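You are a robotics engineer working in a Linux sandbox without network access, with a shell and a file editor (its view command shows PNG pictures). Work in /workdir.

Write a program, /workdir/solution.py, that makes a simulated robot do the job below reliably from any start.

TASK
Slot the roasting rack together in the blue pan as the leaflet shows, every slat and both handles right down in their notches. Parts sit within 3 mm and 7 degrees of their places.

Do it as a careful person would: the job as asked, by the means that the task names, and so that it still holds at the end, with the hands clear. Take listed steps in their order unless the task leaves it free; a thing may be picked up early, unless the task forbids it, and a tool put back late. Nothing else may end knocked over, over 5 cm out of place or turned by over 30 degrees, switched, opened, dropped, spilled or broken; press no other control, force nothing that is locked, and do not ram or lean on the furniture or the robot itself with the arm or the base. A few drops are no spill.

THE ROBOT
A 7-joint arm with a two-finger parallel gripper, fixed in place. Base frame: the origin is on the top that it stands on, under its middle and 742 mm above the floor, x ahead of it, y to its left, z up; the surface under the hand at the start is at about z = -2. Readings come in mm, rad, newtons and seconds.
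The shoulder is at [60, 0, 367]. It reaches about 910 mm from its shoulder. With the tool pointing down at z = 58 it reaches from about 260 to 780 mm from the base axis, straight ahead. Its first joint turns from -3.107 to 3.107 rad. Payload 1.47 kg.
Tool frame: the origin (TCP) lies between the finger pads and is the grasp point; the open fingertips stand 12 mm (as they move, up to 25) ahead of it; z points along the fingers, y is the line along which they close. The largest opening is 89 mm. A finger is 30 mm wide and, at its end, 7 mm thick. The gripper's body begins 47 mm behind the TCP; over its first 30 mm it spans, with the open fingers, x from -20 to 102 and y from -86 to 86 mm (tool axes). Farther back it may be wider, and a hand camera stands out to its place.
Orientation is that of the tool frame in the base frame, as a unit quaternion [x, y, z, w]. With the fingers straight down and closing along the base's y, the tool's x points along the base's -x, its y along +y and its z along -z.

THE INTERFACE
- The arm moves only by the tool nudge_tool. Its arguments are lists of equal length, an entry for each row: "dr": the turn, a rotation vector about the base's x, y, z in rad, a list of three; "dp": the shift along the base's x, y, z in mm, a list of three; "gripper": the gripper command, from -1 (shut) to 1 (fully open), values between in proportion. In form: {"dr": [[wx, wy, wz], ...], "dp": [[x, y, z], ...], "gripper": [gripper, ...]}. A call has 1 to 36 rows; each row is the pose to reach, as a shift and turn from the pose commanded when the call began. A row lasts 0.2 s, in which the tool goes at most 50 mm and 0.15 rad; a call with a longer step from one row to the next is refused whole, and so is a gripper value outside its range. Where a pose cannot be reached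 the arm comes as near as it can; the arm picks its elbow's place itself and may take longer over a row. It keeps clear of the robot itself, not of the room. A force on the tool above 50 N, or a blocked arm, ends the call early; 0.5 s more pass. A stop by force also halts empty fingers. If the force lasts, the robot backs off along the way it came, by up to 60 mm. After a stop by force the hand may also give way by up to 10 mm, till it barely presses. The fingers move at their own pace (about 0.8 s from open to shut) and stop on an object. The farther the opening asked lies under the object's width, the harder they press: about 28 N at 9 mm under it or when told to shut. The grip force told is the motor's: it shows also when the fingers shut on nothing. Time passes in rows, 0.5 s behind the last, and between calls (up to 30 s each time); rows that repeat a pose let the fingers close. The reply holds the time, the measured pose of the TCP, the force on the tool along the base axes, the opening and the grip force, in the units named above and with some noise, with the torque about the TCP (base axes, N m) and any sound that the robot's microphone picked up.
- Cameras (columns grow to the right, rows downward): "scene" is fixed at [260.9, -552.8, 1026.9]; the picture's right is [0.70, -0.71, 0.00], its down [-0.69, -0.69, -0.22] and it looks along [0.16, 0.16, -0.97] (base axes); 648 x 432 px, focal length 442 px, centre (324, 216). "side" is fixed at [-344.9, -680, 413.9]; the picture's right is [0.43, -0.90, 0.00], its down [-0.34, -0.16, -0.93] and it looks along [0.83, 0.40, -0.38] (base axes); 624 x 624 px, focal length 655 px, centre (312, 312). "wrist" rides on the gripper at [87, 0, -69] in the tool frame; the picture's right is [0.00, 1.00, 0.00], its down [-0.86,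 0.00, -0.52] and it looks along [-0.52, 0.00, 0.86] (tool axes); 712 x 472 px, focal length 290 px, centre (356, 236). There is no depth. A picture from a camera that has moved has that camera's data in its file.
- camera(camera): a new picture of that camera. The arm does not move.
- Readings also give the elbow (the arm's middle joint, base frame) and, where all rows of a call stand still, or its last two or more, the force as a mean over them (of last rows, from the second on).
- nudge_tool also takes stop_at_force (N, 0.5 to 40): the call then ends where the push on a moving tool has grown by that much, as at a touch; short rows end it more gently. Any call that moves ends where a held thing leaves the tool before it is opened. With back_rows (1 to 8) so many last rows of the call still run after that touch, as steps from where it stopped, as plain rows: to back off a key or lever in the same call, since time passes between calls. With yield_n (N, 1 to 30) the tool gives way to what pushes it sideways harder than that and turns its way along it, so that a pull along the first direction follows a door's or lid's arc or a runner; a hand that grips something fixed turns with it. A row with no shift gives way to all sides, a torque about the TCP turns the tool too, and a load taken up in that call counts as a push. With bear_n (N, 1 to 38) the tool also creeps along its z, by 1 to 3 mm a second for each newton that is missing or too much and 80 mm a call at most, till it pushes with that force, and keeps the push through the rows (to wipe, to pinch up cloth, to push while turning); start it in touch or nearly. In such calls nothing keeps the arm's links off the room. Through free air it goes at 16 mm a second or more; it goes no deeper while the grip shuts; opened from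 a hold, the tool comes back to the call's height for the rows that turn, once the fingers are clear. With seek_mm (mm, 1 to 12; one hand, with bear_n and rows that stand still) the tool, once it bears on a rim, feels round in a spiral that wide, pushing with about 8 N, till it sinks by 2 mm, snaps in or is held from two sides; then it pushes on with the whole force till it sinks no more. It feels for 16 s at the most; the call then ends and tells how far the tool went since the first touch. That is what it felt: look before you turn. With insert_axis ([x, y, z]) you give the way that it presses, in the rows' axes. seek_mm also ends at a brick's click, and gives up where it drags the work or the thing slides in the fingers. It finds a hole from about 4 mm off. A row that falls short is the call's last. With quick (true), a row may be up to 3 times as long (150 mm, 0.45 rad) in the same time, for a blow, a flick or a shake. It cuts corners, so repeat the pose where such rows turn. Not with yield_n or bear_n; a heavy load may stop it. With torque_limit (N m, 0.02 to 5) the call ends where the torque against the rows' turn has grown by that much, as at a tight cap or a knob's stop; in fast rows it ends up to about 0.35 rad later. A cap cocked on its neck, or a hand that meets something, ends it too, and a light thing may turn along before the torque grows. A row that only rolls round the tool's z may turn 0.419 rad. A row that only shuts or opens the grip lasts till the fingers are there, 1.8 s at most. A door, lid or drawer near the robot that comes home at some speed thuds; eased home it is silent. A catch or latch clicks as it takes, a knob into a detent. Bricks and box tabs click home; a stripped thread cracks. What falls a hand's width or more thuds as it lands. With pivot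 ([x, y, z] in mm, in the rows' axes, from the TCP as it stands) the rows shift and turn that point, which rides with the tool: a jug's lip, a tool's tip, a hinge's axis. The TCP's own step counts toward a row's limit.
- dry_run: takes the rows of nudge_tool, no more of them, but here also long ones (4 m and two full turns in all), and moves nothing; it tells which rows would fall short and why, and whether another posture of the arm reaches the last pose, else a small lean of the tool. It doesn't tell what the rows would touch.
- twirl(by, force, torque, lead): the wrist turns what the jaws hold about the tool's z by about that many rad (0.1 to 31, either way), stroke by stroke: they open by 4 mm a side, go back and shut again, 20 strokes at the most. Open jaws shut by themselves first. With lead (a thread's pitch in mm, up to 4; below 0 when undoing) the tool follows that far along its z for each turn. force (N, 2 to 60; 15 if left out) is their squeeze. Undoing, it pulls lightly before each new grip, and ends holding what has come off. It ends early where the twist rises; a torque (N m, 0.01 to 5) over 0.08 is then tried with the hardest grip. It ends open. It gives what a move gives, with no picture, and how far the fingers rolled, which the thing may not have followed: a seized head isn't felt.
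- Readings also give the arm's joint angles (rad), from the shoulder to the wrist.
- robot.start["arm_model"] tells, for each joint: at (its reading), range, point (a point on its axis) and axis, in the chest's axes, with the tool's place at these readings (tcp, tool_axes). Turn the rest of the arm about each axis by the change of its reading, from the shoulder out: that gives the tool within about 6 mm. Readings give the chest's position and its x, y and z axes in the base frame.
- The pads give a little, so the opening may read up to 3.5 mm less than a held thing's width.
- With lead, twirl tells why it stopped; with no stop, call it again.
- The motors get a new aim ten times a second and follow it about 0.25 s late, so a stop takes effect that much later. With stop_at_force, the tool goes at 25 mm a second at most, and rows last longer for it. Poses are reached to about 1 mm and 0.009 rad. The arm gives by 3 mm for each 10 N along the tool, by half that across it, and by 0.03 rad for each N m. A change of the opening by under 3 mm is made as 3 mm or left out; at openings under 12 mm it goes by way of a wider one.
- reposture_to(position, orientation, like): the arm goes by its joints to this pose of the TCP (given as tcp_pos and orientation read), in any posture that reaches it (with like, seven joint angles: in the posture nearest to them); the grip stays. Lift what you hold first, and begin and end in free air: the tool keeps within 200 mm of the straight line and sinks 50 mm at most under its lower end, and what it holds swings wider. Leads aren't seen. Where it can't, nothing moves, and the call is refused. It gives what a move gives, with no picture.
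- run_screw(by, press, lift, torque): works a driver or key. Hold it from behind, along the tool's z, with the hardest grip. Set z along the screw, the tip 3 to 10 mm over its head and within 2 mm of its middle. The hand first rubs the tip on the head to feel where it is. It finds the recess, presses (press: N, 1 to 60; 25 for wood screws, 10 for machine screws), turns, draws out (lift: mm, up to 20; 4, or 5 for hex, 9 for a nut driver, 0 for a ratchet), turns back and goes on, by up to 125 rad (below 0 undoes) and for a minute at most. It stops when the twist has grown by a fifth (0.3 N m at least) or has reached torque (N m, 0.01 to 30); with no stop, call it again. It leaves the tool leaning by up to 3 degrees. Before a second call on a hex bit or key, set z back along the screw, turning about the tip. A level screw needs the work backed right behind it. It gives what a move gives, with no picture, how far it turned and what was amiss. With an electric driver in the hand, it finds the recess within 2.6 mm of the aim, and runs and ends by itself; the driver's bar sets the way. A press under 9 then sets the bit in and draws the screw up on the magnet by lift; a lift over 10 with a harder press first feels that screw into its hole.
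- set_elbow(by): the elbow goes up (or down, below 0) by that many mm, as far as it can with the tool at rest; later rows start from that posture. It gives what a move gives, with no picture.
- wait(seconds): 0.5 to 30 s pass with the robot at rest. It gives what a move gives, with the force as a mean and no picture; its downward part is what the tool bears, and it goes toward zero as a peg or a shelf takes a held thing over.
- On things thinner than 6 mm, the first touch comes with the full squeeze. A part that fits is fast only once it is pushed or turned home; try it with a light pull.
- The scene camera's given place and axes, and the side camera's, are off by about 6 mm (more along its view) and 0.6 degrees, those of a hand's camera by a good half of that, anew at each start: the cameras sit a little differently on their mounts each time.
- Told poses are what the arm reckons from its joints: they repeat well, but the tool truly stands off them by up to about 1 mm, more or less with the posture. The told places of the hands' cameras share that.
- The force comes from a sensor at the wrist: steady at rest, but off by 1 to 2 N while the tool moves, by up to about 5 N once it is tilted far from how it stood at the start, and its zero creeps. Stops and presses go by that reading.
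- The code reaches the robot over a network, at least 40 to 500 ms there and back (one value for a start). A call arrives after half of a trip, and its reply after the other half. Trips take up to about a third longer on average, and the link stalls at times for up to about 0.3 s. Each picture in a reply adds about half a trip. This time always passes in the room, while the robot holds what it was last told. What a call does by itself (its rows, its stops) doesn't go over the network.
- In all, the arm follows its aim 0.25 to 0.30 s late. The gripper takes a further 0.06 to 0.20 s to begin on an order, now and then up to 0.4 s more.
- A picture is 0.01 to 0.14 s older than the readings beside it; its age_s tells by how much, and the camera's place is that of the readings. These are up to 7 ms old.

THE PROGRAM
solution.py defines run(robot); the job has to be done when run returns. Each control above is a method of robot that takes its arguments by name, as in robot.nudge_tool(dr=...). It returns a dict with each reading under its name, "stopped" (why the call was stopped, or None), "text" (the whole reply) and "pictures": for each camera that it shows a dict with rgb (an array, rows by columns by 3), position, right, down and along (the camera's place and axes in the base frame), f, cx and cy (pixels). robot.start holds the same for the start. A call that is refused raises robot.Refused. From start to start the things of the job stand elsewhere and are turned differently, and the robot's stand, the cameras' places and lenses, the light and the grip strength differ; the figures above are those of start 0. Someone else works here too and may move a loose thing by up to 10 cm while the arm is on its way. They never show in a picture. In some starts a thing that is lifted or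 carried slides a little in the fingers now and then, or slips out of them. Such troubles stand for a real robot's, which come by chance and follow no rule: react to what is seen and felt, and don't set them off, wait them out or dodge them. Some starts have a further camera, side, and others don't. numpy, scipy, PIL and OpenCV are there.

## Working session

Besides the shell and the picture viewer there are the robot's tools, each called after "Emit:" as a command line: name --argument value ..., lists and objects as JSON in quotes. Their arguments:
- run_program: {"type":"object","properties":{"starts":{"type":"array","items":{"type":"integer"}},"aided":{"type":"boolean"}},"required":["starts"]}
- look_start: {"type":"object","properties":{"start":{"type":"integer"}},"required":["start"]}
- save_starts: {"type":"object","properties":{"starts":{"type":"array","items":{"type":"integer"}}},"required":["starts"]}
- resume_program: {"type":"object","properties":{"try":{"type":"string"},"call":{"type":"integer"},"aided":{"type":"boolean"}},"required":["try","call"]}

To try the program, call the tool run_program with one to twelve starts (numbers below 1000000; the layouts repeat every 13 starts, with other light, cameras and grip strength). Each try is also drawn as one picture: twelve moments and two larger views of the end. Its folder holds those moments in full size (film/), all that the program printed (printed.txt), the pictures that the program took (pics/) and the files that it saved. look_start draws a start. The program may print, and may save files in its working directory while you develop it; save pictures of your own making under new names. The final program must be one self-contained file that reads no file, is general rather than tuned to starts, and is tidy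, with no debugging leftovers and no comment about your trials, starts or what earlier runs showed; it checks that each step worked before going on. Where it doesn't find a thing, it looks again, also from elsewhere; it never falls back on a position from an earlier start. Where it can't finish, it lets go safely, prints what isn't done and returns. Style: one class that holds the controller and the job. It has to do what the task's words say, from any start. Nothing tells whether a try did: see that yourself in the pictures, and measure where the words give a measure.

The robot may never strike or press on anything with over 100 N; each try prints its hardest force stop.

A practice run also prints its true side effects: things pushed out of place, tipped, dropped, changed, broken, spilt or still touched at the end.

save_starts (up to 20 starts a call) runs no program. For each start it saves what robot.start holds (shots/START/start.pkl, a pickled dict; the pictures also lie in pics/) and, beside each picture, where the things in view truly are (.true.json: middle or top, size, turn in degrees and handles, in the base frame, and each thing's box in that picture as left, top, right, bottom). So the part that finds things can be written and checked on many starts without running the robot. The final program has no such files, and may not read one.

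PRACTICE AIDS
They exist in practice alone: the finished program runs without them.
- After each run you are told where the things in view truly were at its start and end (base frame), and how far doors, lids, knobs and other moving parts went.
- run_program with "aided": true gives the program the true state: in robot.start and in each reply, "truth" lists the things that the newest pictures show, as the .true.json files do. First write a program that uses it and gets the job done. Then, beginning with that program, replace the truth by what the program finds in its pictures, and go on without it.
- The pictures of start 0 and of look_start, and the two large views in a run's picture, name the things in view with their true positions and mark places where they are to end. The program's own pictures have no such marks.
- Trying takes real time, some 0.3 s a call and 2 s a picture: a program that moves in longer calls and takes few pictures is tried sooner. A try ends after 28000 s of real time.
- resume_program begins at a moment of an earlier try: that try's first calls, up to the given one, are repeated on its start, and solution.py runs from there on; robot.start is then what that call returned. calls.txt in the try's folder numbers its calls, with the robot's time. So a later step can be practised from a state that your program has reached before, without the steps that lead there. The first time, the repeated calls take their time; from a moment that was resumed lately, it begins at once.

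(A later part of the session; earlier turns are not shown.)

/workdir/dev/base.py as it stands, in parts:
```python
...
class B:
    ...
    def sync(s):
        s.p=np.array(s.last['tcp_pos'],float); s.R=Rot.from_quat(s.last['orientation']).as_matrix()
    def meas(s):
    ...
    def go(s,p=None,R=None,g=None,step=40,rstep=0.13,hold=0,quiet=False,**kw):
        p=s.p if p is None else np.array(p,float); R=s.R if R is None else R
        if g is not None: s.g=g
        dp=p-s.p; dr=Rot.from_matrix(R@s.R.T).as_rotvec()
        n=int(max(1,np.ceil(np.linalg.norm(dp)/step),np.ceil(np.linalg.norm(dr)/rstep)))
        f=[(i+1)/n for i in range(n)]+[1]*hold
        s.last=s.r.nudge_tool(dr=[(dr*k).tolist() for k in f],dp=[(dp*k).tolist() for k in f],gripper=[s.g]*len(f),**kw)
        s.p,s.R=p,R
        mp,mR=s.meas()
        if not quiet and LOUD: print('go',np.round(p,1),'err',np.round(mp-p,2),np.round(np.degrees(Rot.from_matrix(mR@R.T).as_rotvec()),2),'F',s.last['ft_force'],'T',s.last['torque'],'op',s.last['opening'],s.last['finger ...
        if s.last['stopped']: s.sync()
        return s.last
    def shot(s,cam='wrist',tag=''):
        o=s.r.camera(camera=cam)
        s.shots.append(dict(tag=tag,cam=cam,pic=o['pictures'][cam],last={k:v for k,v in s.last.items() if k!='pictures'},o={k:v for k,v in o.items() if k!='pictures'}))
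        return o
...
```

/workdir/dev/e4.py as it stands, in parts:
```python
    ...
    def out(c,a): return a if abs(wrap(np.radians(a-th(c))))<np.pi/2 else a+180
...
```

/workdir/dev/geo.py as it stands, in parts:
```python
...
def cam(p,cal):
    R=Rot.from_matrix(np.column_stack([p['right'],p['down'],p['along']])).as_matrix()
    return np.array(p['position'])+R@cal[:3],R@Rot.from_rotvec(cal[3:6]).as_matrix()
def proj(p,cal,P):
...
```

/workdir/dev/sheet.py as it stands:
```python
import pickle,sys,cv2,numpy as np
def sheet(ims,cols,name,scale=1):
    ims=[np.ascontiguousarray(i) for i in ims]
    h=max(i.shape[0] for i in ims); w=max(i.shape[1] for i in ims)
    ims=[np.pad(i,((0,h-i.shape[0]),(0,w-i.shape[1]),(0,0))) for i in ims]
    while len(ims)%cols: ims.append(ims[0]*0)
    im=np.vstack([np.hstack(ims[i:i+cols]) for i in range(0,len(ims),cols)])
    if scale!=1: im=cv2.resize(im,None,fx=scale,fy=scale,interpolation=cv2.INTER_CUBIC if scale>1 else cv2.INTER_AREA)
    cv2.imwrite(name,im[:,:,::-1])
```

View /workdir/v/a.png

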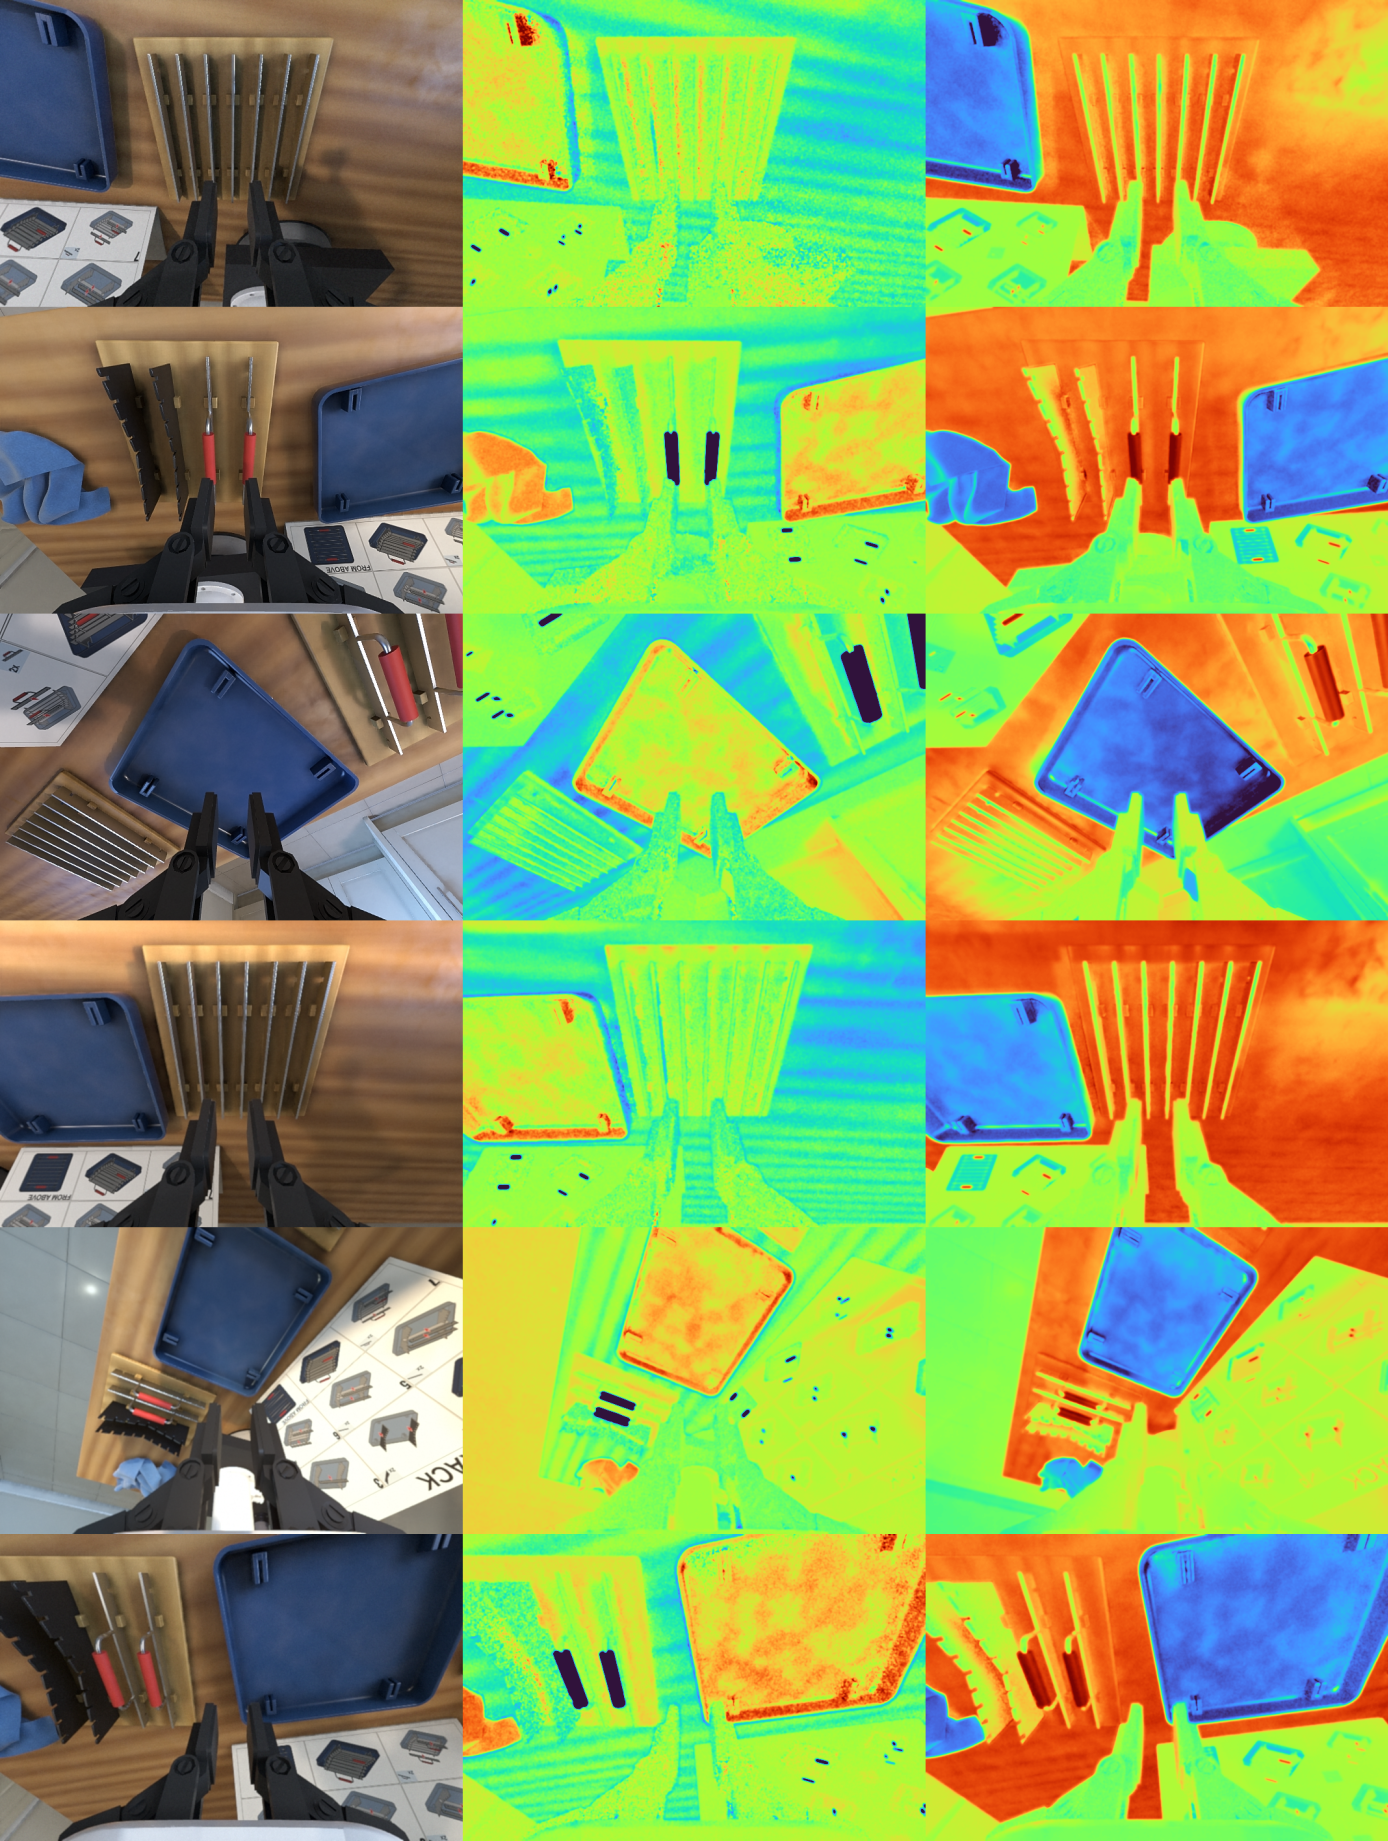

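```bash
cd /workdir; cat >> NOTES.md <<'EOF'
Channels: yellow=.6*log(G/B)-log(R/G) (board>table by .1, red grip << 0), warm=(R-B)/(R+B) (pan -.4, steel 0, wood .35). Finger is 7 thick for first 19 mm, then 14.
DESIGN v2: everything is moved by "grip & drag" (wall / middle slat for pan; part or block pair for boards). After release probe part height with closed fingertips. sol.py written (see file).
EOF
cat > sol.py <<'EOF'
"""Slots the roasting rack together in the blue pan, in the leaflet's order.

Lengths are in mm, angles in rad, forces in N. A pose on the table is (x, y, yaw) in the base
frame. The x axis of a part runs along it, that of a board along its slots, and that of the pan
along its long side, as the slats will. Heights count from the table or from a part's lower edge.
"""
from types import SimpleNamespace

import cv2
import numpy as np
from scipy import ndimage
from scipy.optimize import least_squares
from scipy.spatial.transform import Rotation

UP = np.array([0.0, 0.0, 1.0])

# The arm and the hand.
SHOULDER = np.array([60.0, 0.0, 367.0])
WRIST_BACK, WRIST_ASIDE, WRIST_REACH = 246.7, 76.0, 640.0
NEAREST, EASY_REACH = 205.0, (235.0, 690.0)
MAX_TWIST = 2.4
STAND = (-135.0, 135.0, -145.0, 230.0)
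MAX_OPENING, FINGERTIP = 89.0, 24.0
CAMERA_AHEAD = 87.0
GIVE_ACROSS, GIVE_ALONG, GIVE_TURN = 0.15, 0.35, 0.03
CARRY_HEIGHT, SURVEY_HEIGHT = 200.0, 345.0

# The pan, the boards and the parts.
RIM_HALF, RIM_HEIGHT, PAN_FLOOR = (147.1, 124.6), 36.0, 4.0
BOARD_TOP, BLOCK_AT = 12.0, 60.0
PLATE_AT, NOTCH_PITCH, NOTCH_RISE, LOWEST_SEAT = 95.0, 24.0, 5.43, 28.0
BAR_HEIGHT, RED_HEIGHT = 22.0, 58.0

# half: half length; top: height of the upper edge at the middle and at the end; crown: where
# shut fingertips land on the middle; grip: height of the TCP; entry: depth of the joint.
PLATE = SimpleNamespace(name="plate", half=106.0, top=(42.0, 66.0), crown=45.4, grip=44.0,
                        thick=3.0, jaws=24.0, entry=19.0)
SLAT = SimpleNamespace(name="slat", half=114.0, top=(22.0, 22.0), crown=22.0, grip=29.0,
                       thick=3.0, jaws=19.0, entry=18.0)
HANDLE = SimpleNamespace(name="handle", half=114.0, top=(22.0, 22.0), crown=65.0, grip=62.0,
                         thick=14.0, jaws=34.0, entry=18.0)


class Unfinished(Exception):
    """A step could not be brought to a good end."""


def wrap(angle):
    return (angle + np.pi) % (2 * np.pi) - np.pi


def heading(yaw):
    return np.array([np.cos(yaw), np.sin(yaw), 0.0])


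def turn(vector):
    return Rotation.from_rotvec(vector).as_matrix()


def turn_between(old, new):
    return Rotation.from_matrix(new @ old.T).as_rotvec()


def upright(yaw):
    """The tool pointing down, with its x axis (the camera's side) along yaw."""
    ahead = heading(yaw)
    return np.column_stack([ahead, np.cross(-UP, ahead), -UP])


def bearing(point):
    return np.arctan2(point[1] - SHOULDER[1], point[0] - SHOULDER[0])


def radius(points):
    return np.linalg.norm(np.asarray(points)[..., :2] - SHOULDER[:2], axis=-1)


def within(point, near, far):
    """The point, moved along its bearing into the given ring round the shoulder."""
    flat = SHOULDER + heading(bearing(point)) * np.clip(radius(point), near, far)
    return np.array([flat[0], flat[1], point[2]])


def lean_and_twist(point, rot):
    """Splits an orientation into its lean from upright and the roll that the wrist needs."""
    axis = np.cross(-UP, rot[:, 2])
    sine = np.linalg.norm(axis)
    lean = axis * np.arctan2(sine, -rot[2, 2]) / max(sine, 1e-9)
    ahead = turn(-lean) @ rot[:, 0]
    return lean, wrap(bearing(point) - np.arctan2(ahead[1], ahead[0]))


def reachable(point, rot):
    wrist = point - WRIST_BACK * rot[:, 2] - SHOULDER
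    along = wrist @ rot[:, 2]
    across = np.linalg.norm(wrist - along * rot[:, 2])
    return (np.hypot(across - WRIST_ASIDE, along) <= WRIST_REACH and radius(point) >= NEAREST
            and abs(lean_and_twist(point, rot)[1]) <= MAX_TWIST)


def outward(point, yaw):
    """Of the two directions of a line through the point, that which leads from the robot."""
    return yaw if np.cos(yaw - bearing(point)) > 0 else wrap(yaw + np.pi)


def placed(pose, points):
    """Points given in a thing's own frame, in the frame in which it has that pose."""
    return np.asarray(points, float) @ turn(UP * pose[2]).T + [pose[0], pose[1], 0.0]


def relative(pose, points):
    """The inverse of placed."""
    return (np.asarray(points, float) - [pose[0], pose[1], 0.0]) @ turn(UP * pose[2])


def outline(half, count, corner=0.0):
    """Points along the four sides of a rectangle, and the outward normals there."""
    points, normals = [], []
    for axis in (0, 1):
        run = np.linspace(-1, 1, count) * (half[1 - axis] - corner)
        for side in (-1, 1):
            normal = np.eye(3)[axis] * side
            points.append(normal * half[axis] + np.outer(run, np.eye(3)[1 - axis]))
            normals.append(np.tile(normal, (count, 1)))
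    return np.vstack(points), np.vstack(normals)


def gap_between(pose_a, half_a, pose_b, half_b):
    """The clearance of two rectangles; below zero where they overlap."""
    gaps = []
    for pose, half, other, other_half in ((pose_a, half_a, pose_b, half_b),
                                          (pose_b, half_b, pose_a, half_a)):
        corners = relative(pose, placed(other, outline(other_half, 2)[0]))[:, :2]
        gaps += [*(corners.min(0) - half), *(-corners.max(0) - half)]
    return max(gaps)


def grid(xs, ys, z):
    """Points indexed [x, y]; z is one height, or one for each x."""
    x, y = np.meshgrid(xs, ys, indexing="ij")
    return np.stack([x, y, np.zeros_like(x) + np.reshape(z, (-1, 1))], axis=-1)


def peak(values):
    """The index of the largest value, with its fraction."""
    i = int(np.argmax(values))
    if i in (0, len(values) - 1):
        return float(i)
    before, top, after = values[i - 1:i + 2]
    return i + 0.5 * (before - after) / min(before - 2 * top + after, -1e-9)


class RackBuilder:
    """The controller and the job."""

    def __init__(self, robot):
        self.robot = robot
        self.reading = robot.start
        self.aim, self.aim_rot = self.tool()
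        self.jaws = MAX_OPENING
        self.table = 0.0
        self.mount = np.zeros(6)
        self.pan = SimpleNamespace(name="pan", half=RIM_HALF, pose=None, home=None)
        self.slat_board = self.new_board("slat board", 117.5, 31.0, [SLAT] * 7)
        self.plate_board = self.new_board("plate board", 110.0, 50.0,
                                          [HANDLE, HANDLE, PLATE, PLATE])
        self.things = [self.pan, self.slat_board, self.plate_board]
        self.seats = self.leaflet()
        self.surveys = []
        self.held = None

    @staticmethod
    def new_board(name, half_width, pitch, kinds):
        slots = [SimpleNamespace(y=pitch * (i - (len(kinds) - 1) / 2), kind=kind)
                 for i, kind in enumerate(kinds)]
        return SimpleNamespace(name=name, half=(130.0, half_width), pose=None, home=None,
                               slots=slots)

    @staticmethod
    def leaflet():
        """The parts' places in the pan: plates, slats from the middle outward, handles."""
        seats = [SimpleNamespace(kind=PLATE, at=np.array([side * PLATE_AT, 0, PAN_FLOOR]),
                                 yaw=np.pi / 2, done=False) for side in (1, -1)]
        for notch in (0, 1, -1, 2, -2, 3, -3, 4, -4):
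            at = np.array([0, notch * NOTCH_PITCH, LOWEST_SEAT + abs(notch) * NOTCH_RISE])
            seats.append(SimpleNamespace(kind=HANDLE if abs(notch) == 4 else SLAT, at=at,
                                         yaw=0.0, done=False))
        return seats

    def note(self, *words):  # DEV
        pass  # DEV

    # ---------------------------------------------------------------- moving

    def tool(self):
        return (np.array(self.reading["tcp_pos"], float),
                Rotation.from_quat(self.reading["orientation"]).as_matrix())

    def world(self, pose, points):
        return placed(pose, points) + UP * self.table

    def follow(self, path, **options):
        """Sends poses as rows and keeps track of the commanded pose. True if it was stopped."""
        for first in range(0, len(path), 36):
            rows = path[first:first + 36]
            self.reading = self.robot.nudge_tool(
                dp=[(point - self.aim).tolist() for point, _ in rows],
                dr=[turn_between(self.aim_rot, rot).tolist() for _, rot in rows],
                gripper=[2 * self.jaws / MAX_OPENING - 1] * len(rows), **options)
            if not self.reading["stopped"]:
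                self.aim, self.aim_rot = rows[-1]
                continue
            way = rows[-1][0] - self.aim
            if options and way @ way > 0.01:
                share = (self.tool()[0] - self.aim) @ way / (way @ way)
                self.aim = self.aim + share * way
                self.aim_rot = turn(np.clip(share, 0, 1)
                                    * turn_between(self.aim_rot, rows[-1][1])) @ self.aim_rot
            else:
                self.aim, self.aim_rot = self.tool()
            return True
        return False

    def move(self, point, rot=None, step=40.0, dwell=0, **options):
        """A straight move, by step mm a row. True if it was stopped."""
        rot = self.aim_rot if rot is None else rot
        way, spin = point - self.aim, turn_between(self.aim_rot, rot)
        count = int(max(np.linalg.norm(way) / step, np.linalg.norm(spin) / 0.13)) + 1
        shares = list(np.arange(1, count + 1) / count) + [1.0] * dwell
        return self.follow([(self.aim + s * way, turn(s * spin) @ self.aim_rot) for s in shares],
                           **options)

    def travel(self, point, rot, height=CARRY_HEIGHT):
        """Up, across and down to a pose in free air, the wrist rolling within its range."""
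        level = max(self.table + height, point[2])
        start = within([*self.aim[:2], max(level, self.aim[2])], NEAREST, 700.0)
        end = within([*point[:2], level], NEAREST, 700.0)
        lean0, twist0 = lean_and_twist(self.aim, self.aim_rot)
        lean1, twist1 = lean_and_twist(point, rot)
        twist0 += 2 * np.pi * round((self.reading["joint angles"][6] - twist0) / (2 * np.pi))
        shares = np.linspace(0, 1, 200)
        fine = [(self.aim + s * (start - self.aim), self.aim_rot) for s in shares]
        for s in shares:
            spot = within(start + s * (end - start), min(300.0, *radius([start, end])), 700.0)
            yaw = bearing(spot) - twist0 - s * (twist1 - twist0)
            fine.append((spot, turn(lean0 + s * (lean1 - lean0)) @ upright(yaw)))
        fine += [(end + s * (point - end), rot) for s in shares]
        path = fine[:1]
        for here, ahead in zip(fine, fine[1:]):
            if (np.linalg.norm(ahead[0] - path[-1][0]) > 45
                    or np.trace(ahead[1] @ path[-1][1].T) < 1 + 2 * np.cos(0.14)):
                path.append(here)
        if self.follow(path[1:] + [(point, rot)] * 2):
            raise Unfinished("the arm was stopped on its way: " + self.reading["stopped"])
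        if self.off_aim() > 1:
            self.unwind(point, rot)
        spot, spot_rot = self.tool()
        self.aim = self.aim + 0.3 * (spot - self.aim)
        self.aim_rot = turn(0.3 * turn_between(self.aim_rot, spot_rot)) @ self.aim_rot

    def off_aim(self):
        """How far the tool is from the commanded pose; 1 is more than free air explains."""
        point, rot = self.tool()
        return max(np.linalg.norm(point - self.aim) / 5,
                   np.linalg.norm(turn_between(rot, self.aim_rot)) / 0.03)

    def unwind(self, point, rot):
        """Takes the pose with the elbow up and the wrist in the middle of its range."""
        like = [bearing(point), 0.2, 0.0, 2.0, 0.0, 1.0, lean_and_twist(point, rot)[1]]
        self.note('unwind', self.reading['joint angles'], self.off_aim())  # DEV
        try:
            self.reading = self.robot.reposture_to(
                position=point.tolist(), like=[float(angle) for angle in like],
                orientation=Rotation.from_matrix(rot).as_quat().tolist())
        except self.robot.Refused:
            if self.off_aim() > 1:
                raise Unfinished("the arm cannot reach a place that it needs") from None
            return
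        self.aim, self.aim_rot = self.tool()

    def set_jaws(self, opening):
        self.jaws = opening
        self.move(self.aim, dwell=1)

    def load(self):
        """The force and the torque on the tool at rest."""
        self.move(self.aim, dwell=1)
        return np.array([*self.reading["ft_force"], *self.reading["torque"]])

    def grips(self, thickness):
        return max(1.2, thickness - 3.5) < self.reading["opening"] < thickness + 3.0

    def lower_to(self, height, force, step=2.0):
        """Goes down till it really presses on something, and tells how far above it ended."""
        free = self.reading["ft_force"][2]
        for _ in range(6):
            before = self.tool()[0][2]
            stopped = self.move(np.array([*self.aim[:2], height]), step=step,
                                stop_at_force=force)
            if (not stopped or before - self.tool()[0][2] < 0.5
                    or self.reading["ft_force"][2] - free > force / 2):
                break
        return self.tool()[0][2] - height

    # ---------------------------------------------------------------- seeing

    def look(self, camera="wrist"):
        return self.view_of(self.robot.camera(camera=camera)["pictures"][camera], camera)

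    def view_of(self, picture, camera):
        """A picture with its camera, the colour cues, and the hand blanked out."""
        rgb = np.asarray(picture["rgb"], np.float32)
        red, green, blue = np.moveaxis(cv2.GaussianBlur(rgb, (0, 0), 0.8) + 6, 2, 0)
        axes = np.column_stack([picture["right"], picture["down"], picture["along"]])
        view = SimpleNamespace(
            on_hand=camera == "wrist", place=np.array(picture["position"], float),
            axes=Rotation.from_matrix(axes).as_matrix(), focal=picture["f"],
            centre=np.array([picture["cx"], picture["cy"]]) - 0.5, tool=self.tool(),
            rgb=rgb.copy(), warm=(red - blue) / (red + blue), light=np.log(red + green + blue),
            yellow=0.6 * np.log(green / blue) - np.log(red / green))
        if view.on_hand:
            hidden = self.hand_mask(view)
            for cue in (view.rgb, view.warm, view.light, view.yellow):
                cue[hidden] = np.nan
        return view

    def hand_mask(self, view):
        point, rot = view.tool
        inner = self.reading["opening"] / 2
        finger = np.array([(x, inner + y, z) for x in (-16, 18) for y, z in
                           ((-1, 27), (11, 27), (-1, -45), (32, -28), (62, -58))])
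        body = np.array([(x, y, z) for x, z in ((24, -47), (40, -75)) for y in (-90, 90)])
        mask = np.zeros(view.warm.shape, np.uint8)
        for solid in (finger, finger * [1, -1, 1], body):
            pixels = self.project(view, point + solid @ rot.T)
            cv2.fillConvexPoly(mask, cv2.convexHull(np.round(pixels).astype(np.int32)), 1)
        return mask > 0

    def camera_pose(self, view, mount=None):
        if not view.on_hand:
            return view.place, view.axes
        mount = self.mount if mount is None else mount
        return view.place + view.axes @ mount[:3], view.axes @ turn(mount[3:])

    def project(self, view, points, mount=None):
        place, axes = self.camera_pose(view, mount)
        seen = (points - place) @ axes
        return seen[..., :2] / np.maximum(seen[..., 2:], 1.0) * view.focal + view.centre

    def sample(self, view, cue, points):
        """A cue at a 2-D array of points in space; NaN where the picture doesn't show them."""
        pixels = np.clip(self.project(view, points), -9, 9999).astype(np.float32)
        return cv2.remap(getattr(view, cue), pixels, None, cv2.INTER_LINEAR,
                         borderMode=cv2.BORDER_CONSTANT, borderValue=(np.nan,) * 3)

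    def pattern(self, thing, slack):
        """What a thing looks like: (cue, contrast, a, b), the cue being higher at a than at b."""
        if thing is self.pan:
            points, normals = outline(thing.half, 8, corner=25)
            return [("warm", 0.3, p + n * reach + UP * 26, p - n * reach + UP * 26)
                    for p, n in zip(points, normals) for reach in (8, 18)]
        points, normals = outline(thing.half, 7, corner=10)
        pairs = [("yellow", 0.07, p - n * reach + UP * 10, p + n * reach + UP * 10)
                 for p, n in zip(points, normals) for reach in (slack + 1, slack + 6)]
        for slot in thing.slots:
            foot = np.array([0.0, slot.y, BOARD_TOP])
            for side in (-1, 1):
                if slot.kind is PLATE:
                    pairs += [("light", 0.6, foot + [side * 120, 0, 0], foot + [side * x, 0, 26])
                              for x in (15, 35, 55, 75, 90, 98)]
                elif slot.kind:
                    stations = (-106, -80, 80, 106) + ((-30, 30) if slot.kind is SLAT else ())
                    pairs += [("warm", 0.15, foot + [x, side * 10, BAR_HEIGHT],
                               foot + [x, 0, BAR_HEIGHT]) for x in stations]
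                if slot.kind is HANDLE:
                    red = foot + UP * RED_HEIGHT
                    pairs += [("yellow", 0.4, red + [x, side * 16, 0], red + [x, side * 3, 0])
                              for x in np.linspace(-32, 32, 9)]
                    pairs += [("yellow", 0.4, red + [side * 48, y, 0], red + [side * 32, y, 0])
                              for y in (-3, 0, 3)]
        return pairs

    def match(self, thing, views, centre, span, yaws, cell):
        """The pose near centre at which the views show most of the thing's pattern, and the
        share of the pattern that agrees there."""
        pairs = self.pattern(thing, cell)
        steps, border = int(span / cell), int(215 / cell)
        size = 2 * steps + 1
        axis = np.arange(-steps - border, steps + border + 1) * cell
        ends = np.array([pair[2:] for pair in pairs])
        scores = np.zeros((len(yaws), size, size), np.float32)
        for view in views:
            planes = {(cue, z): self.sample(view, cue, grid(centre[0] + axis, centre[1] + axis,
                                                            self.table + z))
                      for cue, z in {(p[0], end[2]) for p in pairs for end in p[2:]}}
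            for score, yaw in zip(scores, yaws):
                cells = np.round(placed((0, 0, yaw), ends)[..., :2] / cell).astype(int) + border
                for (cue, contrast, a, b), ((ax, ay), (bx, by)) in zip(pairs, cells):
                    vote = (planes[cue, a[2]][ax:ax + size, ay:ay + size]
                            - planes[cue, b[2]][bx:bx + size, by:by + size]) / contrast
                    score += np.clip(cv2.patchNaNs(vote, 0), -1, 1)
        k, i, j = np.unravel_index(np.argmax(ndimage.gaussian_filter(scores, 0.7)), scores.shape)
        pose = np.array([centre[0] + (i - steps) * cell, centre[1] + (j - steps) * cell, yaws[k]])
        shown = sum(np.isfinite(self.sample(view, "warm", self.world(pose, ends))).all(1).sum()
                    for view in views)
        return pose, scores[k, i, j] / max(shown, 0.4 * len(pairs))

    def find(self, thing, views, centre, span, yaws):
        """A wide search and a fine one; the thing's pose is updated if it is really there."""
        pose, _ = self.match(thing, views, centre, span, yaws, 8.0 if thing is self.pan else 4.0)
        pose, share = self.match(thing, views, pose, 9, pose[2] + np.arange(-6, 7) * 0.01, 1.0)
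        self.note('find', thing.name, pose, share)  # DEV
        if share > 0.45:
            thing.pose = pose
        return share > 0.45

    def find_again(self, thing, view):
        return self.find(thing, [view], thing.pose, 130, thing.pose[2] + np.arange(-12, 13) * 0.05)

    def inspect(self, thing):
        """Looks at a thing from above, and from other places if it isn't found at once."""
        for aside, height in ((0, CARRY_HEIGHT), (0, SURVEY_HEIGHT), (90, 300.0), (-90, 300.0)):
            yaw = outward(thing.pose, self.slat_board.pose[2] if thing is self.pan
                          else thing.pose[2])
            point = self.world([*thing.pose[:2], yaw], [55, aside, height])
            self.travel(within(point, *EASY_REACH), upright(yaw))
            view = self.look()
            if self.find_again(thing, view) and (thing is not self.pan or self.fit_rim([view])):
                return view
        raise Unfinished("the %s is not to be found" % thing.name)

    def rim_edges(self, view, reach):
        """Where the rim meets what lies behind it: rim points, pixels, normals in the picture."""
        local, normals = outline(RIM_HALF, 30, corner=28)
        local += UP * RIM_HEIGHT
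        eye = relative(self.pan.pose, self.camera_pose(view)[0])
        offsets = np.arange(-reach - 3, reach + 3.1, 0.25)
        lines = self.world(self.pan.pose, local[:, None] + offsets[:, None] * normals[:, None])
        colours = self.sample(view, "rgb", lines)
        warmth = colours[..., 0] - colours[..., 2]
        rises = ndimage.gaussian_filter1d(warmth, 3, axis=1, order=1, mode="nearest")
        found = []
        for point, normal, profile, rise in zip(local, normals, warmth, rises):
            if (eye - point) @ normal > -5 or np.isfinite(rise).mean() < 0.8:
                continue
            at = peak(np.nan_to_num(rise))
            if not 8 < at < len(offsets) - 9 or not profile[int(at) + 8] - profile[int(at) - 8] > 15:
                continue
            edge = point + normal * (offsets[0] + 0.25 * at)
            ends = self.project(view, self.world(self.pan.pose, [edge, edge + np.cross(UP, normal)]))
            run = (ends[1] - ends[0]) / np.linalg.norm(ends[1] - ends[0])
            found.append([*point, *ends[0], run[1], -run[0]])
        return np.reshape(found, (-1, 7))

    def fit_rim(self, views, reaches=(14, 5, 2), calibrate=False, touched=None):
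        """Fits the pan's pose to its rim. With calibrate, the hand camera's mount and the
        table's height are fitted too; touched is that height as the fingers felt it."""
        before = self.pan.pose, self.table, self.mount
        state = np.array([*self.pan.pose, self.table, *self.mount])
        prior = np.array([*self.pan.pose, self.table if touched is None else touched, *[0] * 6])
        spread = np.array([30, 30, 0.3, 1.0, 20, 20, 20, 0.04, 0.04, 0.04])
        if calibrate:
            spread[3] = 40 if touched is None else 0.05
        free = 10 if calibrate else 4

        def misses(values):
            full = np.concatenate([values, state[free:]])
            rows = [((self.project(view, placed(full, e[:, :3]) + UP * full[3], full[4:])
                      - e[:, 3:5]) * e[:, 5:]).sum(1) for view, e in zip(views, edges)]
            return np.concatenate(rows + [((full - prior) / spread)[:free]])

        for reach in reaches:
            edges = [self.rim_edges(view, reach) for view in views]
            fit = least_squares(misses, state[:free], loss="cauchy", f_scale=0.15 * reach,
                                x_scale=spread[:free])
            state[:free] = fit.x
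            self.pan.pose = state[:3].copy()
            if calibrate:
                self.table, self.mount = state[3], state[4:].copy()
        agreeing = np.vstack(edges)[np.abs(fit.fun[:-free]) < 0.7]
        counts = [np.isclose(np.abs(agreeing[:, axis]), RIM_HALF[axis]).sum() for axis in (0, 1)]
        self.note('rim', state[:free], counts, len(fit.fun) - free, np.median(np.abs(fit.fun)))  # DEV
        if min(counts) < 8 * len(views) or len(agreeing) < 0.6 * (len(fit.fun) - free):
            self.pan.pose, self.table, self.mount = before
            return False
        return True

    def strip(self, view, kind, pose, foot, xs, ys):
        """The colours along a part's upper edge and beside it, indexed [x, y]."""
        tops = np.interp(np.abs(xs), (0, kind.half), kind.top)
        return self.sample(view, "rgb", self.world(pose, grid(xs, ys, foot + tops)))

    def trace_line(self, view, kind, pose, foot, reach, swing):
        """Corrects a part's pose across its length, by its upper edge. None if not seen."""
        xs = np.arange(58.0 if kind is HANDLE else -100.0, kind.half - 5, 2.0)
        ys = np.arange(-reach - 9, reach + 9.1, 0.25)
        colours = ndimage.gaussian_filter1d(self.strip(view, kind, pose, foot, xs, ys), 2, axis=1)
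        steps = np.roll(colours, -3, axis=1) - np.roll(colours, 3, axis=1)
        ridge = np.sqrt(np.maximum(0, -(np.roll(steps, 6, 1) * np.roll(steps, -6, 1)).sum(2)))
        shifts = np.arange(-reach, reach + 0.01, 0.1)
        slopes = np.linspace(-swing, swing, 2 * int(swing / 0.002) + 1)
        middle = xs.mean()
        across = shifts[:, None, None] + slopes[:, None] * (xs - middle)
        along = np.broadcast_to(np.arange(len(xs)), across.shape)
        votes = ndimage.map_coordinates(ridge, [along, (across - ys[0]) * 4], order=1,
                                        mode="nearest")
        total = np.nansum(np.sqrt(votes), axis=2)
        i, j = np.unravel_index(np.argmax(total), total.shape)
        seen = votes[i, j][np.isfinite(votes[i, j])]
        self.note('line', shifts[i], np.degrees(slopes[j]), len(seen), np.median(seen))  # DEV
        if len(seen) < 12 or np.median(seen) < 12:
            return None
        origin = placed(pose, [0, shifts[i] - slopes[j] * middle, 0])
        return np.array([origin[0], origin[1], pose[2] + slopes[j]])

    def trace_end(self, view, kind, pose, foot, reach):
        """Corrects a part's pose along its length, by the end under the camera."""
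        xs = kind.half + np.arange(-reach - 6, reach + 6.1, 0.2)
        colours = self.strip(view, kind, pose, foot, xs, np.array([-3.6, -3, -0.7, 0, 0.7, 3, 3.6]))
        shown = np.isfinite(colours).all((1, 2))
        xs, colours = xs[shown], colours[shown]
        if len(xs) < 50:
            return None
        core = colours[:, 2:5].mean(1)
        stands_out = np.minimum(np.linalg.norm(core - colours[:, :2].mean(1), axis=1),
                                np.linalg.norm(core - colours[:, 5:].mean(1), axis=1))
        change = np.linalg.norm(ndimage.gaussian_filter1d(core, 2, axis=0, order=1), axis=1)
        places = np.arange(25, len(xs) - 10)
        drops = np.array([np.sqrt(stands_out[i - 25:i]).mean() - np.sqrt(stands_out[i:]).mean()
                          for i in places])
        rough = places[np.argmax(drops)]
        end = xs[rough - 8] + 0.2 * peak(change[rough - 8:rough + 9])
        self.note('end', end - kind.half, xs[rough] - kind.half, drops.max())  # DEV
        if drops.max() < 2.0:
            return None
        return np.array([*placed(pose, [end - kind.half, 0, 0])[:2], pose[2]])

    def handle_lean(self, view, pose, foot):
        """How far a handle leans to the left of its bar at that pose. None if no red shows."""
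        ys = np.arange(-20, 20.1, 0.25)
        points = self.world(pose, grid(np.arange(-10.0, 32.0, 2.0), ys, foot + RED_HEIGHT))
        colours = self.sample(view, "rgb", points)
        red = colours[..., 0] + 0.6 * colours[..., 2] - 2.15 * colours[..., 1] > 0
        rows = red[np.abs(red.sum(1) * 0.25 - HANDLE.thick) < 3]
        if len(rows) < 5:
            return None
        return np.median(rows @ ys / rows.sum(1)) / (RED_HEIGHT - BAR_HEIGHT)

    def free_table(self):
        """A function that tells how far points are from whatever isn't open table."""
        cell = 4.0
        axis = np.arange(-1150, 1151, cell)
        points = grid(axis, axis, self.table)
        free = np.zeros(points.shape[:2], bool)
        for view in self.surveys:
            warmth = np.nan_to_num(self.sample(view, "warm", points))
            free |= warmth > max(0.12, 0.6 * np.nanpercentile(view.warm, 90))
        for thing in self.things:
            for pose in (thing.home, thing.pose):
                free |= (np.abs(relative(pose, points)[..., :2]) < np.add(thing.half, 14)).all(2)
        free = ndimage.binary_closing(ndimage.binary_opening(free), iterations=5)
        x, y = points[..., 0], points[..., 1]
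        free &= ~((x > STAND[0]) & (x < STAND[1]) & (y > STAND[2]) & (y < STAND[3]))
        room = (ndimage.distance_transform_edt(free) - ndimage.distance_transform_edt(~free)) * cell
        room = ndimage.gaussian_filter(room, 1.0)
        return lambda spots: ndimage.map_coordinates(
            room, (spots[:, :2].T - axis[0]) / cell, order=1, mode="nearest")

    # ---------------------------------------------------------------- getting to know the table

    def survey(self):
        """Finds the pan and the boards, the table's height and the hand camera's mount."""
        self.jaws = 0.0
        self.move(np.array([*self.aim[:2], max(self.aim[2], SURVEY_HEIGHT)]), dwell=4)
        self.discover([self.pan], SHOULDER, 850, [self.look("scene"), self.look()])
        for _ in range(3):
            if self.calibrate():
                break
        else:
            raise Unfinished("the pan's rim cannot be made out")
        self.surveys.append(self.look("scene"))
        self.discover(self.things[1:], self.pan.pose, 480, self.surveys[1:3], self.surveys[-1:])
        self.surveys += [self.inspect(board) for board in self.things[1:]]
        for thing in self.things:
            thing.home = thing.pose.copy()

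    def discover(self, things, centre, span, *view_sets):
        """Searches the given views, and then new ones from all round, for unlocated things."""
        def more_views():
            yield from view_sets
            for angle in sorted((-1.5, -0.9, -0.3, 0.3, 0.9, 1.5),
                                key=lambda a: abs(a - bearing(self.aim) + 0.4)):
                point = SHOULDER * [1, 1, 0] + heading(angle) * 520 + UP * (SURVEY_HEIGHT + 30)
                self.travel(point, upright(angle))
                yield [self.look("scene")]
                yield [self.look()]

        for views in more_views():
            for thing in things:
                if thing.pose is None:
                    full_turn = 2 * np.pi if thing is self.plate_board else np.pi
                    self.find(thing, views, centre, span, np.arange(0, full_turn, 0.06))
            missing = [thing.name for thing in things if thing.pose is None]
            if not missing:
                return
        raise Unfinished("not found: " + ", ".join(missing))

    def calibrate(self):
        """Sees the pan from three sides and touches its floor. False if that doesn't agree."""
        yaw = bearing(self.pan.pose)
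        point = within([*self.pan.pose[:2], SURVEY_HEIGHT], 300.0, 660.0)
        twist = lean_and_twist(self.aim, self.aim_rot)[1]
        self.travel(point, upright(yaw - 0.7 * twist))
        self.unwind(point, upright(yaw))
        views = [self.look()]
        if not self.find_again(self.pan, views[0]):
            self.pan.pose = None
            self.discover([self.pan], SHOULDER, 850, views)
            return False
        for side in (yaw + np.pi / 2, yaw - np.pi / 2):
            point = self.world([*self.pan.pose[:2], side], [70, 0, CARRY_HEIGHT])
            self.travel(within(point, *EASY_REACH), upright(side))
            views.append(self.look())
        self.surveys = views
        if not self.fit_rim(views, (22, 12, 5, 2), calibrate=True):
            return False
        floor = within(self.world(self.pan.pose, [0, 0, PAN_FLOOR + FINGERTIP]), *EASY_REACH)
        self.travel(floor + UP * 75, self.aim_rot)
        self.move(floor + UP * 16, step=5, stop_at_force=8)
        touched = self.table + self.lower_to(floor[2] - 20, 4) - 20
        self.move(floor + UP * 100)
        self.note('touched', touched, self.table)  # DEV
        return (abs(touched - self.table) < 18
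                and self.fit_rim(views, (4, 2), calibrate=True, touched=touched))

    # ---------------------------------------------------------------- sliding things into reach

    def work_points(self, thing):
        """Where the hand still has to go on a thing, in the thing's frame."""
        if thing is self.pan:
            points = [seat.at for seat in self.seats if not seat.done]
        else:
            points = [(0, slot.y, 0) for slot in thing.slots if slot.kind]
        return np.reshape(points, (-1, 3))

    def out_of_reach(self, thing, pose):
        spread = radius(placed(pose, self.work_points(thing)))
        return np.maximum(0, np.maximum(EASY_REACH[0] - spread, spread - EASY_REACH[1]))

    def plan_shifts(self):
        """The smallest shifts over open table that bring all work into easy reach."""
        room = self.free_table()
        rims = [placed(thing.pose, outline(thing.half, 9)[0]) for thing in self.things]
        couples = [(0, 1), (0, 2), (1, 2)]

        def faults(values):
            shifts = np.pad(values.reshape(3, 2), ((0, 0), (0, 1)))
            poses = [thing.pose + shift for thing, shift in zip(self.things, shifts)]
            rows = [0.03 * values]
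            for thing, pose, rim, shift in zip(self.things, poses, rims, shifts):
                rows.append(self.out_of_reach(thing, pose))
                rows += [0.4 * np.maximum(0, 12 - room(rim + s * shift)) for s in (0.5, 1.0)]
                if thing is not self.pan:
                    along, across, _ = np.abs(shift @ turn(UP * pose[2]))
                    rows.append([0.05 * along, 0.5 * max(0, along - 0.2 * across)])
            rows.append([max(0, 14 - gap_between(poses[a], self.things[a].half,
                                                 poses[b], self.things[b].half))
                         for a, b in couples])
            return np.concatenate(rows)

        return least_squares(faults, np.full(6, 0.1), x_scale=50.0).x.reshape(3, 2)

    def bring_into_reach(self):
        for _ in range(3):
            if all(self.out_of_reach(t, t.pose).max(initial=0) < 12 for t in self.things):
                return
            shifts = self.plan_shifts()
            self.note('plan', shifts.ravel())  # DEV
            self.rearrange([(thing, thing.pose + [*shift, 0])
                            for thing, shift in zip(self.things, shifts)], 7.0)

    def rearrange(self, goals, tolerance):
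        """Slides things to their goals, always that one first which has the most room."""
        def room_at_goal(entry):
            thing, goal = entry
            return min(gap_between(goal, thing.half, other.pose, other.half)
                       for other in self.things if other is not thing)

        while goals:
            goals = sorted(goals, key=room_at_goal)
            thing, goal = goals.pop()
            if np.linalg.norm((goal - thing.pose)[:2]) > tolerance:
                self.inspect(thing)
            for _ in range(4):
                if np.linalg.norm((goal - thing.pose)[:2]) <= tolerance:
                    break
                if not self.slide(thing, goal):
                    break
                self.inspect(thing)

    def holds_on(self, thing):
        """Places to take a thing by: (point between the pads, its depth along the tool, the
        tool's yaw, thickness, opening, the tool's axis to lean about, reluctance)."""
        holds = []
        if thing is self.pan:
            slats_in = self.seats[2].done
            for side in (-1, 1):
                holds.append(([side * 143.5, 0, 20], FINGERTIP, np.pi / 2, 4.0, 22.0, None, 0))
                if not slats_in:
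                    holds.append(([0, side * 121.0, 20], FINGERTIP, 0.0, 4.0, 22.0, None, 0))
            if slats_in:
                holds.append(([0, 0, LOWEST_SEAT + 10], FINGERTIP, 0.0, 3.0, 14.0, None, 45))
            return holds
        for slot in thing.slots:
            if slot.kind is HANDLE:
                holds.append(([0, slot.y, BOARD_TOP + RED_HEIGHT], 10.0, 0.0, 14.0, 36.0, 0, 40))
            elif slot.kind:
                holds.append(([0, slot.y, BOARD_TOP + slot.kind.grip], 0.0, 0.0, 3.0,
                              slot.kind.jaws, None, 0))
        if not holds:
            holds = [([side * BLOCK_AT, slot.y, BOARD_TOP + 2], FINGERTIP, np.pi / 2, 14.0, 34.0,
                      1, 0) for slot in thing.slots for side in (-1, 1)]
        return holds

    def clear_of_rack(self, point, rot):
        """Whether the camera and the back of the hand keep off the rack in the pan."""
        bulges = np.array([(x, y, z) for x, z in ((102, -47), (60, -47), (-40, -77), (-75, -77))
                           for y in (-20, 20)])
        spots = relative(self.pan.pose, point + bulges @ rot.T - UP * self.table)
        return not (np.abs(spots) < [125, 115, 125]).all(1).any()

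    def plan_slide(self, thing, goal):
        """The hold that takes a thing farthest toward its goal, with the least leverage."""
        change = np.array([*(goal - thing.pose)[:2], wrap(goal[2] - thing.pose[2])])
        length = np.linalg.norm(change[:2])
        way = change * [1, 1, 0] / length
        poses = []
        for share in np.linspace(0, 1, int(length / 4) + 2):
            pose = thing.pose + share * change
            if any(gap_between(pose, thing.half, other.pose, other.half)
                   < min(2, gap_between(thing.pose, thing.half, other.pose, other.half)) - 4
                   for other in self.things if other is not thing):
                break
            poses.append(pose)
        plans = []
        for spot, depth, yaw, thick, jaws, hinge, reluctance in self.holds_on(thing):
            lever = placed((0, 0, thing.pose[2]), spot)
            effort = reluctance + abs(np.cross(way, lever)[2]) - 0.1 * way @ lever
            leans = [0.0] if hinge is None else np.arange(-7, 8) * 0.075
            for flip, lean in ((flip, lean) for flip in (0, np.pi) for lean in leans):
                tilt = turn(np.eye(3)[hinge or 0] * lean)
                raised = np.add(spot, UP * 15 * abs(np.sin(lean)) * (hinge == 1))
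                path = []
                for pose in poses:
                    rot = upright(pose[2] + yaw + flip) @ tilt
                    point = self.world(pose, raised) - depth * rot[:, 2]
                    if not (reachable(point, rot) and (hinge != 1 or self.clear_of_rack(point, rot))):
                        break
                    path.append((point, rot))
                if len(path) > 1:
                    cost = (20 * (len(poses) - len(path)) + effort + 250 * abs(lean)
                            + 8 * abs(lean_and_twist(*path[0])[1]))
                    plans.append(SimpleNamespace(cost=cost, start=path[0], end=path[-1],
                                                 thick=thick, jaws=jaws))
        return min(plans, key=lambda plan: plan.cost, default=None)

    def slide(self, thing, goal):
        """Takes hold of a thing and slides it over the table. False if there is no way to."""
        plan = self.plan_slide(thing, goal)
        if plan is None:
            return False
        point, rot = plan.start
        self.note('slide', thing.name, point, plan.end[0], lean_and_twist(point, rot), plan.thick)  # DEV
        self.jaws = plan.jaws
        self.travel(point - 55 * rot[:, 2], rot)
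        self.move(point - 30 * rot[:, 2], rot)
        if not self.move(point, step=5, stop_at_force=8):
            self.set_jaws(0.0)
            self.note('hold', self.reading['opening'], self.reading['ft_force'])  # DEV
            if self.grips(plan.thick):
                self.move(*plan.end, step=5, stop_at_force=35)
                strain = self.load()
                self.note('slid', self.reading['opening'], strain, self.tool()[0] - plan.end[0])  # DEV
                self.move(self.aim + GIVE_ACROSS * strain[:3] * [1, 1, 0])
            self.set_jaws(plan.jaws)
        self.move(self.aim - 55 * self.aim_rot[:, 2], step=20)
        return True

    # ---------------------------------------------------------------- handling the parts

    def overhang(self, kind):
        """How far from its middle a part is taken, so that its end lies under the camera."""
        view = self.surveys[0]
        ahead = (self.camera_pose(view)[0] - view.tool[0]) @ view.tool[1][:, 0]
        return min(kind.half - ahead, 22.0 if kind is HANDLE else 32.0)

    def grip_pose(self, kind, pose, foot):
        return self.world(pose, [self.overhang(kind), 0, foot + kind.grip]), upright(pose[2])

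    def facing(self, kind, pose, foot):
        """The part's pose, turned end for end if the arm can take it better that way."""
        def effort(choice):
            point, rot = self.grip_pose(kind, choice, foot)
            strain = max(0, radius(point) - EASY_REACH[1] - 15) / 5
            return 10 * (not reachable(point, rot)) + strain + abs(lean_and_twist(point, rot)[1])

        return min((pose, pose + [0, 0, np.pi]), key=effort)

    def slot_pose(self, board, slot, kind):
        middle = placed(board.pose, [0, slot.y, 0])
        return self.facing(kind, np.array([*middle[:2], board.pose[2]]), BOARD_TOP)

    def seat_pose(self, seat):
        middle = placed(self.pan.pose, seat.at)
        return self.facing(seat.kind, np.array([*middle[:2], self.pan.pose[2] + seat.yaw]),
                           seat.at[2])

    def sight_part(self, board, slot):
        """Hovers over a part on its board till the picture shows it right under the hand."""
        kind = slot.kind
        for _ in range(5):
            self.bring_into_reach()
            expected = self.slot_pose(board, slot, kind)
            point, rot = self.grip_pose(kind, expected, BOARD_TOP)
            if not reachable(point, rot):
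                raise Unfinished("a %s is out of reach" % kind.name)
            self.jaws = kind.jaws
            self.travel(point + UP * 65 + 8 * rot[:, 0], rot)
            view = self.look()
            if not self.find_again(board, view):
                self.inspect(board)
                continue
            pose = self.slot_pose(board, slot, kind)
            if np.linalg.norm((pose - expected)[:2]) > 5 or abs(wrap(pose[2] - expected[2])) > 0.05:
                continue
            pose = self.trace_line(view, kind, pose, BOARD_TOP, 5, 0.012 if kind is HANDLE else 0.03)
            if pose is not None:
                pose = self.trace_end(view, kind, pose, BOARD_TOP, 20)
            if pose is None:
                self.inspect(board)
                continue
            if kind is HANDLE:
                lean = self.handle_lean(view, pose, BOARD_TOP) or 0.0
                self.note('lean', np.degrees(lean))  # DEV
                pose[:2] = placed(pose, [0, -16 * lean, 0])[:2]
            return pose
        raise Unfinished("a %s cannot be made out on its board" % kind.name)

    def pick(self, kind):
        """Lifts the farthest part of that kind out of its board."""
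        board = self.slat_board if kind is SLAT else self.plate_board
        slot = max((slot for slot in board.slots if slot.kind is kind),
                   key=lambda slot: radius(placed(board.pose, [0, slot.y, 0])))
        for _ in range(4):
            point, rot = self.grip_pose(kind, self.sight_part(board, slot), BOARD_TOP)
            self.move(point + UP * (kind.crown + FINGERTIP - kind.grip + 12), rot, step=20)
            if not self.move(point, step=5, stop_at_force=8):
                self.set_jaws(0.0)
                self.note('grip', self.reading['opening'], self.reading['ft_force'], self.tool()[0] - point)  # DEV
                if self.grips(kind.thick):
                    depth = self.tool()[0][2] - self.table - BOARD_TOP
                    self.move(point + UP * 25, step=6)
                    if self.grips(kind.thick):
                        slot.kind = None
                        self.held = SimpleNamespace(kind=kind, board=board, slot=slot, offset=np.array(
                            [-self.overhang(kind), 0, depth]))
                        return
                self.set_jaws(kind.jaws)
            self.move(point + UP * 65, step=20)
        raise Unfinished("a %s could not be picked up" % kind.name)

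    def check_held(self):
        if not self.grips(self.held.kind.thick):
            name, self.held = self.held.kind.name, None
            raise Unfinished("a %s slipped out of the fingers" % name)

    def carrying_pose(self, pose, foot):
        """The tool's pose that puts the held part at that pose and height."""
        rot = upright(pose[2])
        return self.world(pose, [0, 0, foot]) - rot @ self.held.offset, rot

    def sight_held(self, view):
        """Measures where the held part sits in the fingers. False if its end isn't seen."""
        kind, offset = self.held.kind, self.held.offset
        point, rot = view.tool
        middle = point + rot @ (offset * [1, 0, 1])
        foot = (middle + kind.half * rot[:, 0])[2] - self.table
        expected = np.array([*middle[:2], np.arctan2(rot[1, 0], rot[0, 0])])
        pose = self.trace_line(view, kind, expected, foot, 4 if kind is HANDLE else 1, 0.0)
        if pose is not None:
            pose = self.trace_end(view, kind, pose, foot, 14)
        if pose is None:
            return False
        along, aside, _ = relative(expected, [*pose[:2], 0])
        self.note('held', along, aside)  # DEV
        offset[0] += along
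        offset[1] = -1.35 * aside if kind is HANDLE else 0.0
        return True

    def line_up(self, seat):
        """Carries the part over its seat and measures it and the pan in one picture, with the
        part's end held out over the rim, where the background is plain."""
        beyond = 32.0 if seat.kind is PLATE else 46.0
        for attempt in range(6):
            point, rot = self.carrying_pose(self.seat_pose(seat), seat.at[2])
            spot = within(point + UP * 50 + (beyond - 14 * (attempt % 3)) * rot[:, 0], NEAREST, 710.0)
            if np.linalg.norm((spot - self.aim)[:2]) < 60:
                self.move(np.array([*self.aim[:2], spot[2]]), step=10)
                self.move(spot, rot, dwell=1)
            else:
                self.travel(spot, rot)
            self.check_held()
            view, before = self.look(), self.pan.pose
            if not self.fit_rim([view], (6, 2)):
                self.inspect(self.pan)
            elif self.sight_held(view) and np.linalg.norm((self.pan.pose - before)[:2]) < 8:
                return
        raise Unfinished("a %s cannot be lined up with the pan" % seat.kind.name)

    def ease_in(self, height, tare):
        """Presses the held part down toward that TCP height, giving way to whatever pushes it
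        aside. Tells how far above it stays."""
        gap = self.lower_to(height - 2, 6) - 2
        for _ in range(5):
            self.move(np.array([*self.aim[:2], self.tool()[0][2] - 2.5]), dwell=2)
            strain = np.array([*self.reading["ft_force"], *self.reading["torque"]]) - tare
            gap = self.tool()[0][2] - height
            self.note('ease', gap, strain[:3] @ self.aim_rot, strain[3:] @ self.aim_rot)  # DEV
            if gap < 1.0:
                break
            give = np.clip(0.25 * strain[:3] * [1, 1, 0], -0.8, 0.8)
            twist = np.clip(GIVE_TURN * strain[5], -0.006, 0.006)
            self.move(self.aim + give + UP * 2.5, turn(UP * twist) @ self.aim_rot)
            before, gap = gap, self.lower_to(height - 2, 9, step=1.5) - 2
            if before - gap < 0.3 and np.linalg.norm(give) < 0.4:
                break
        return gap

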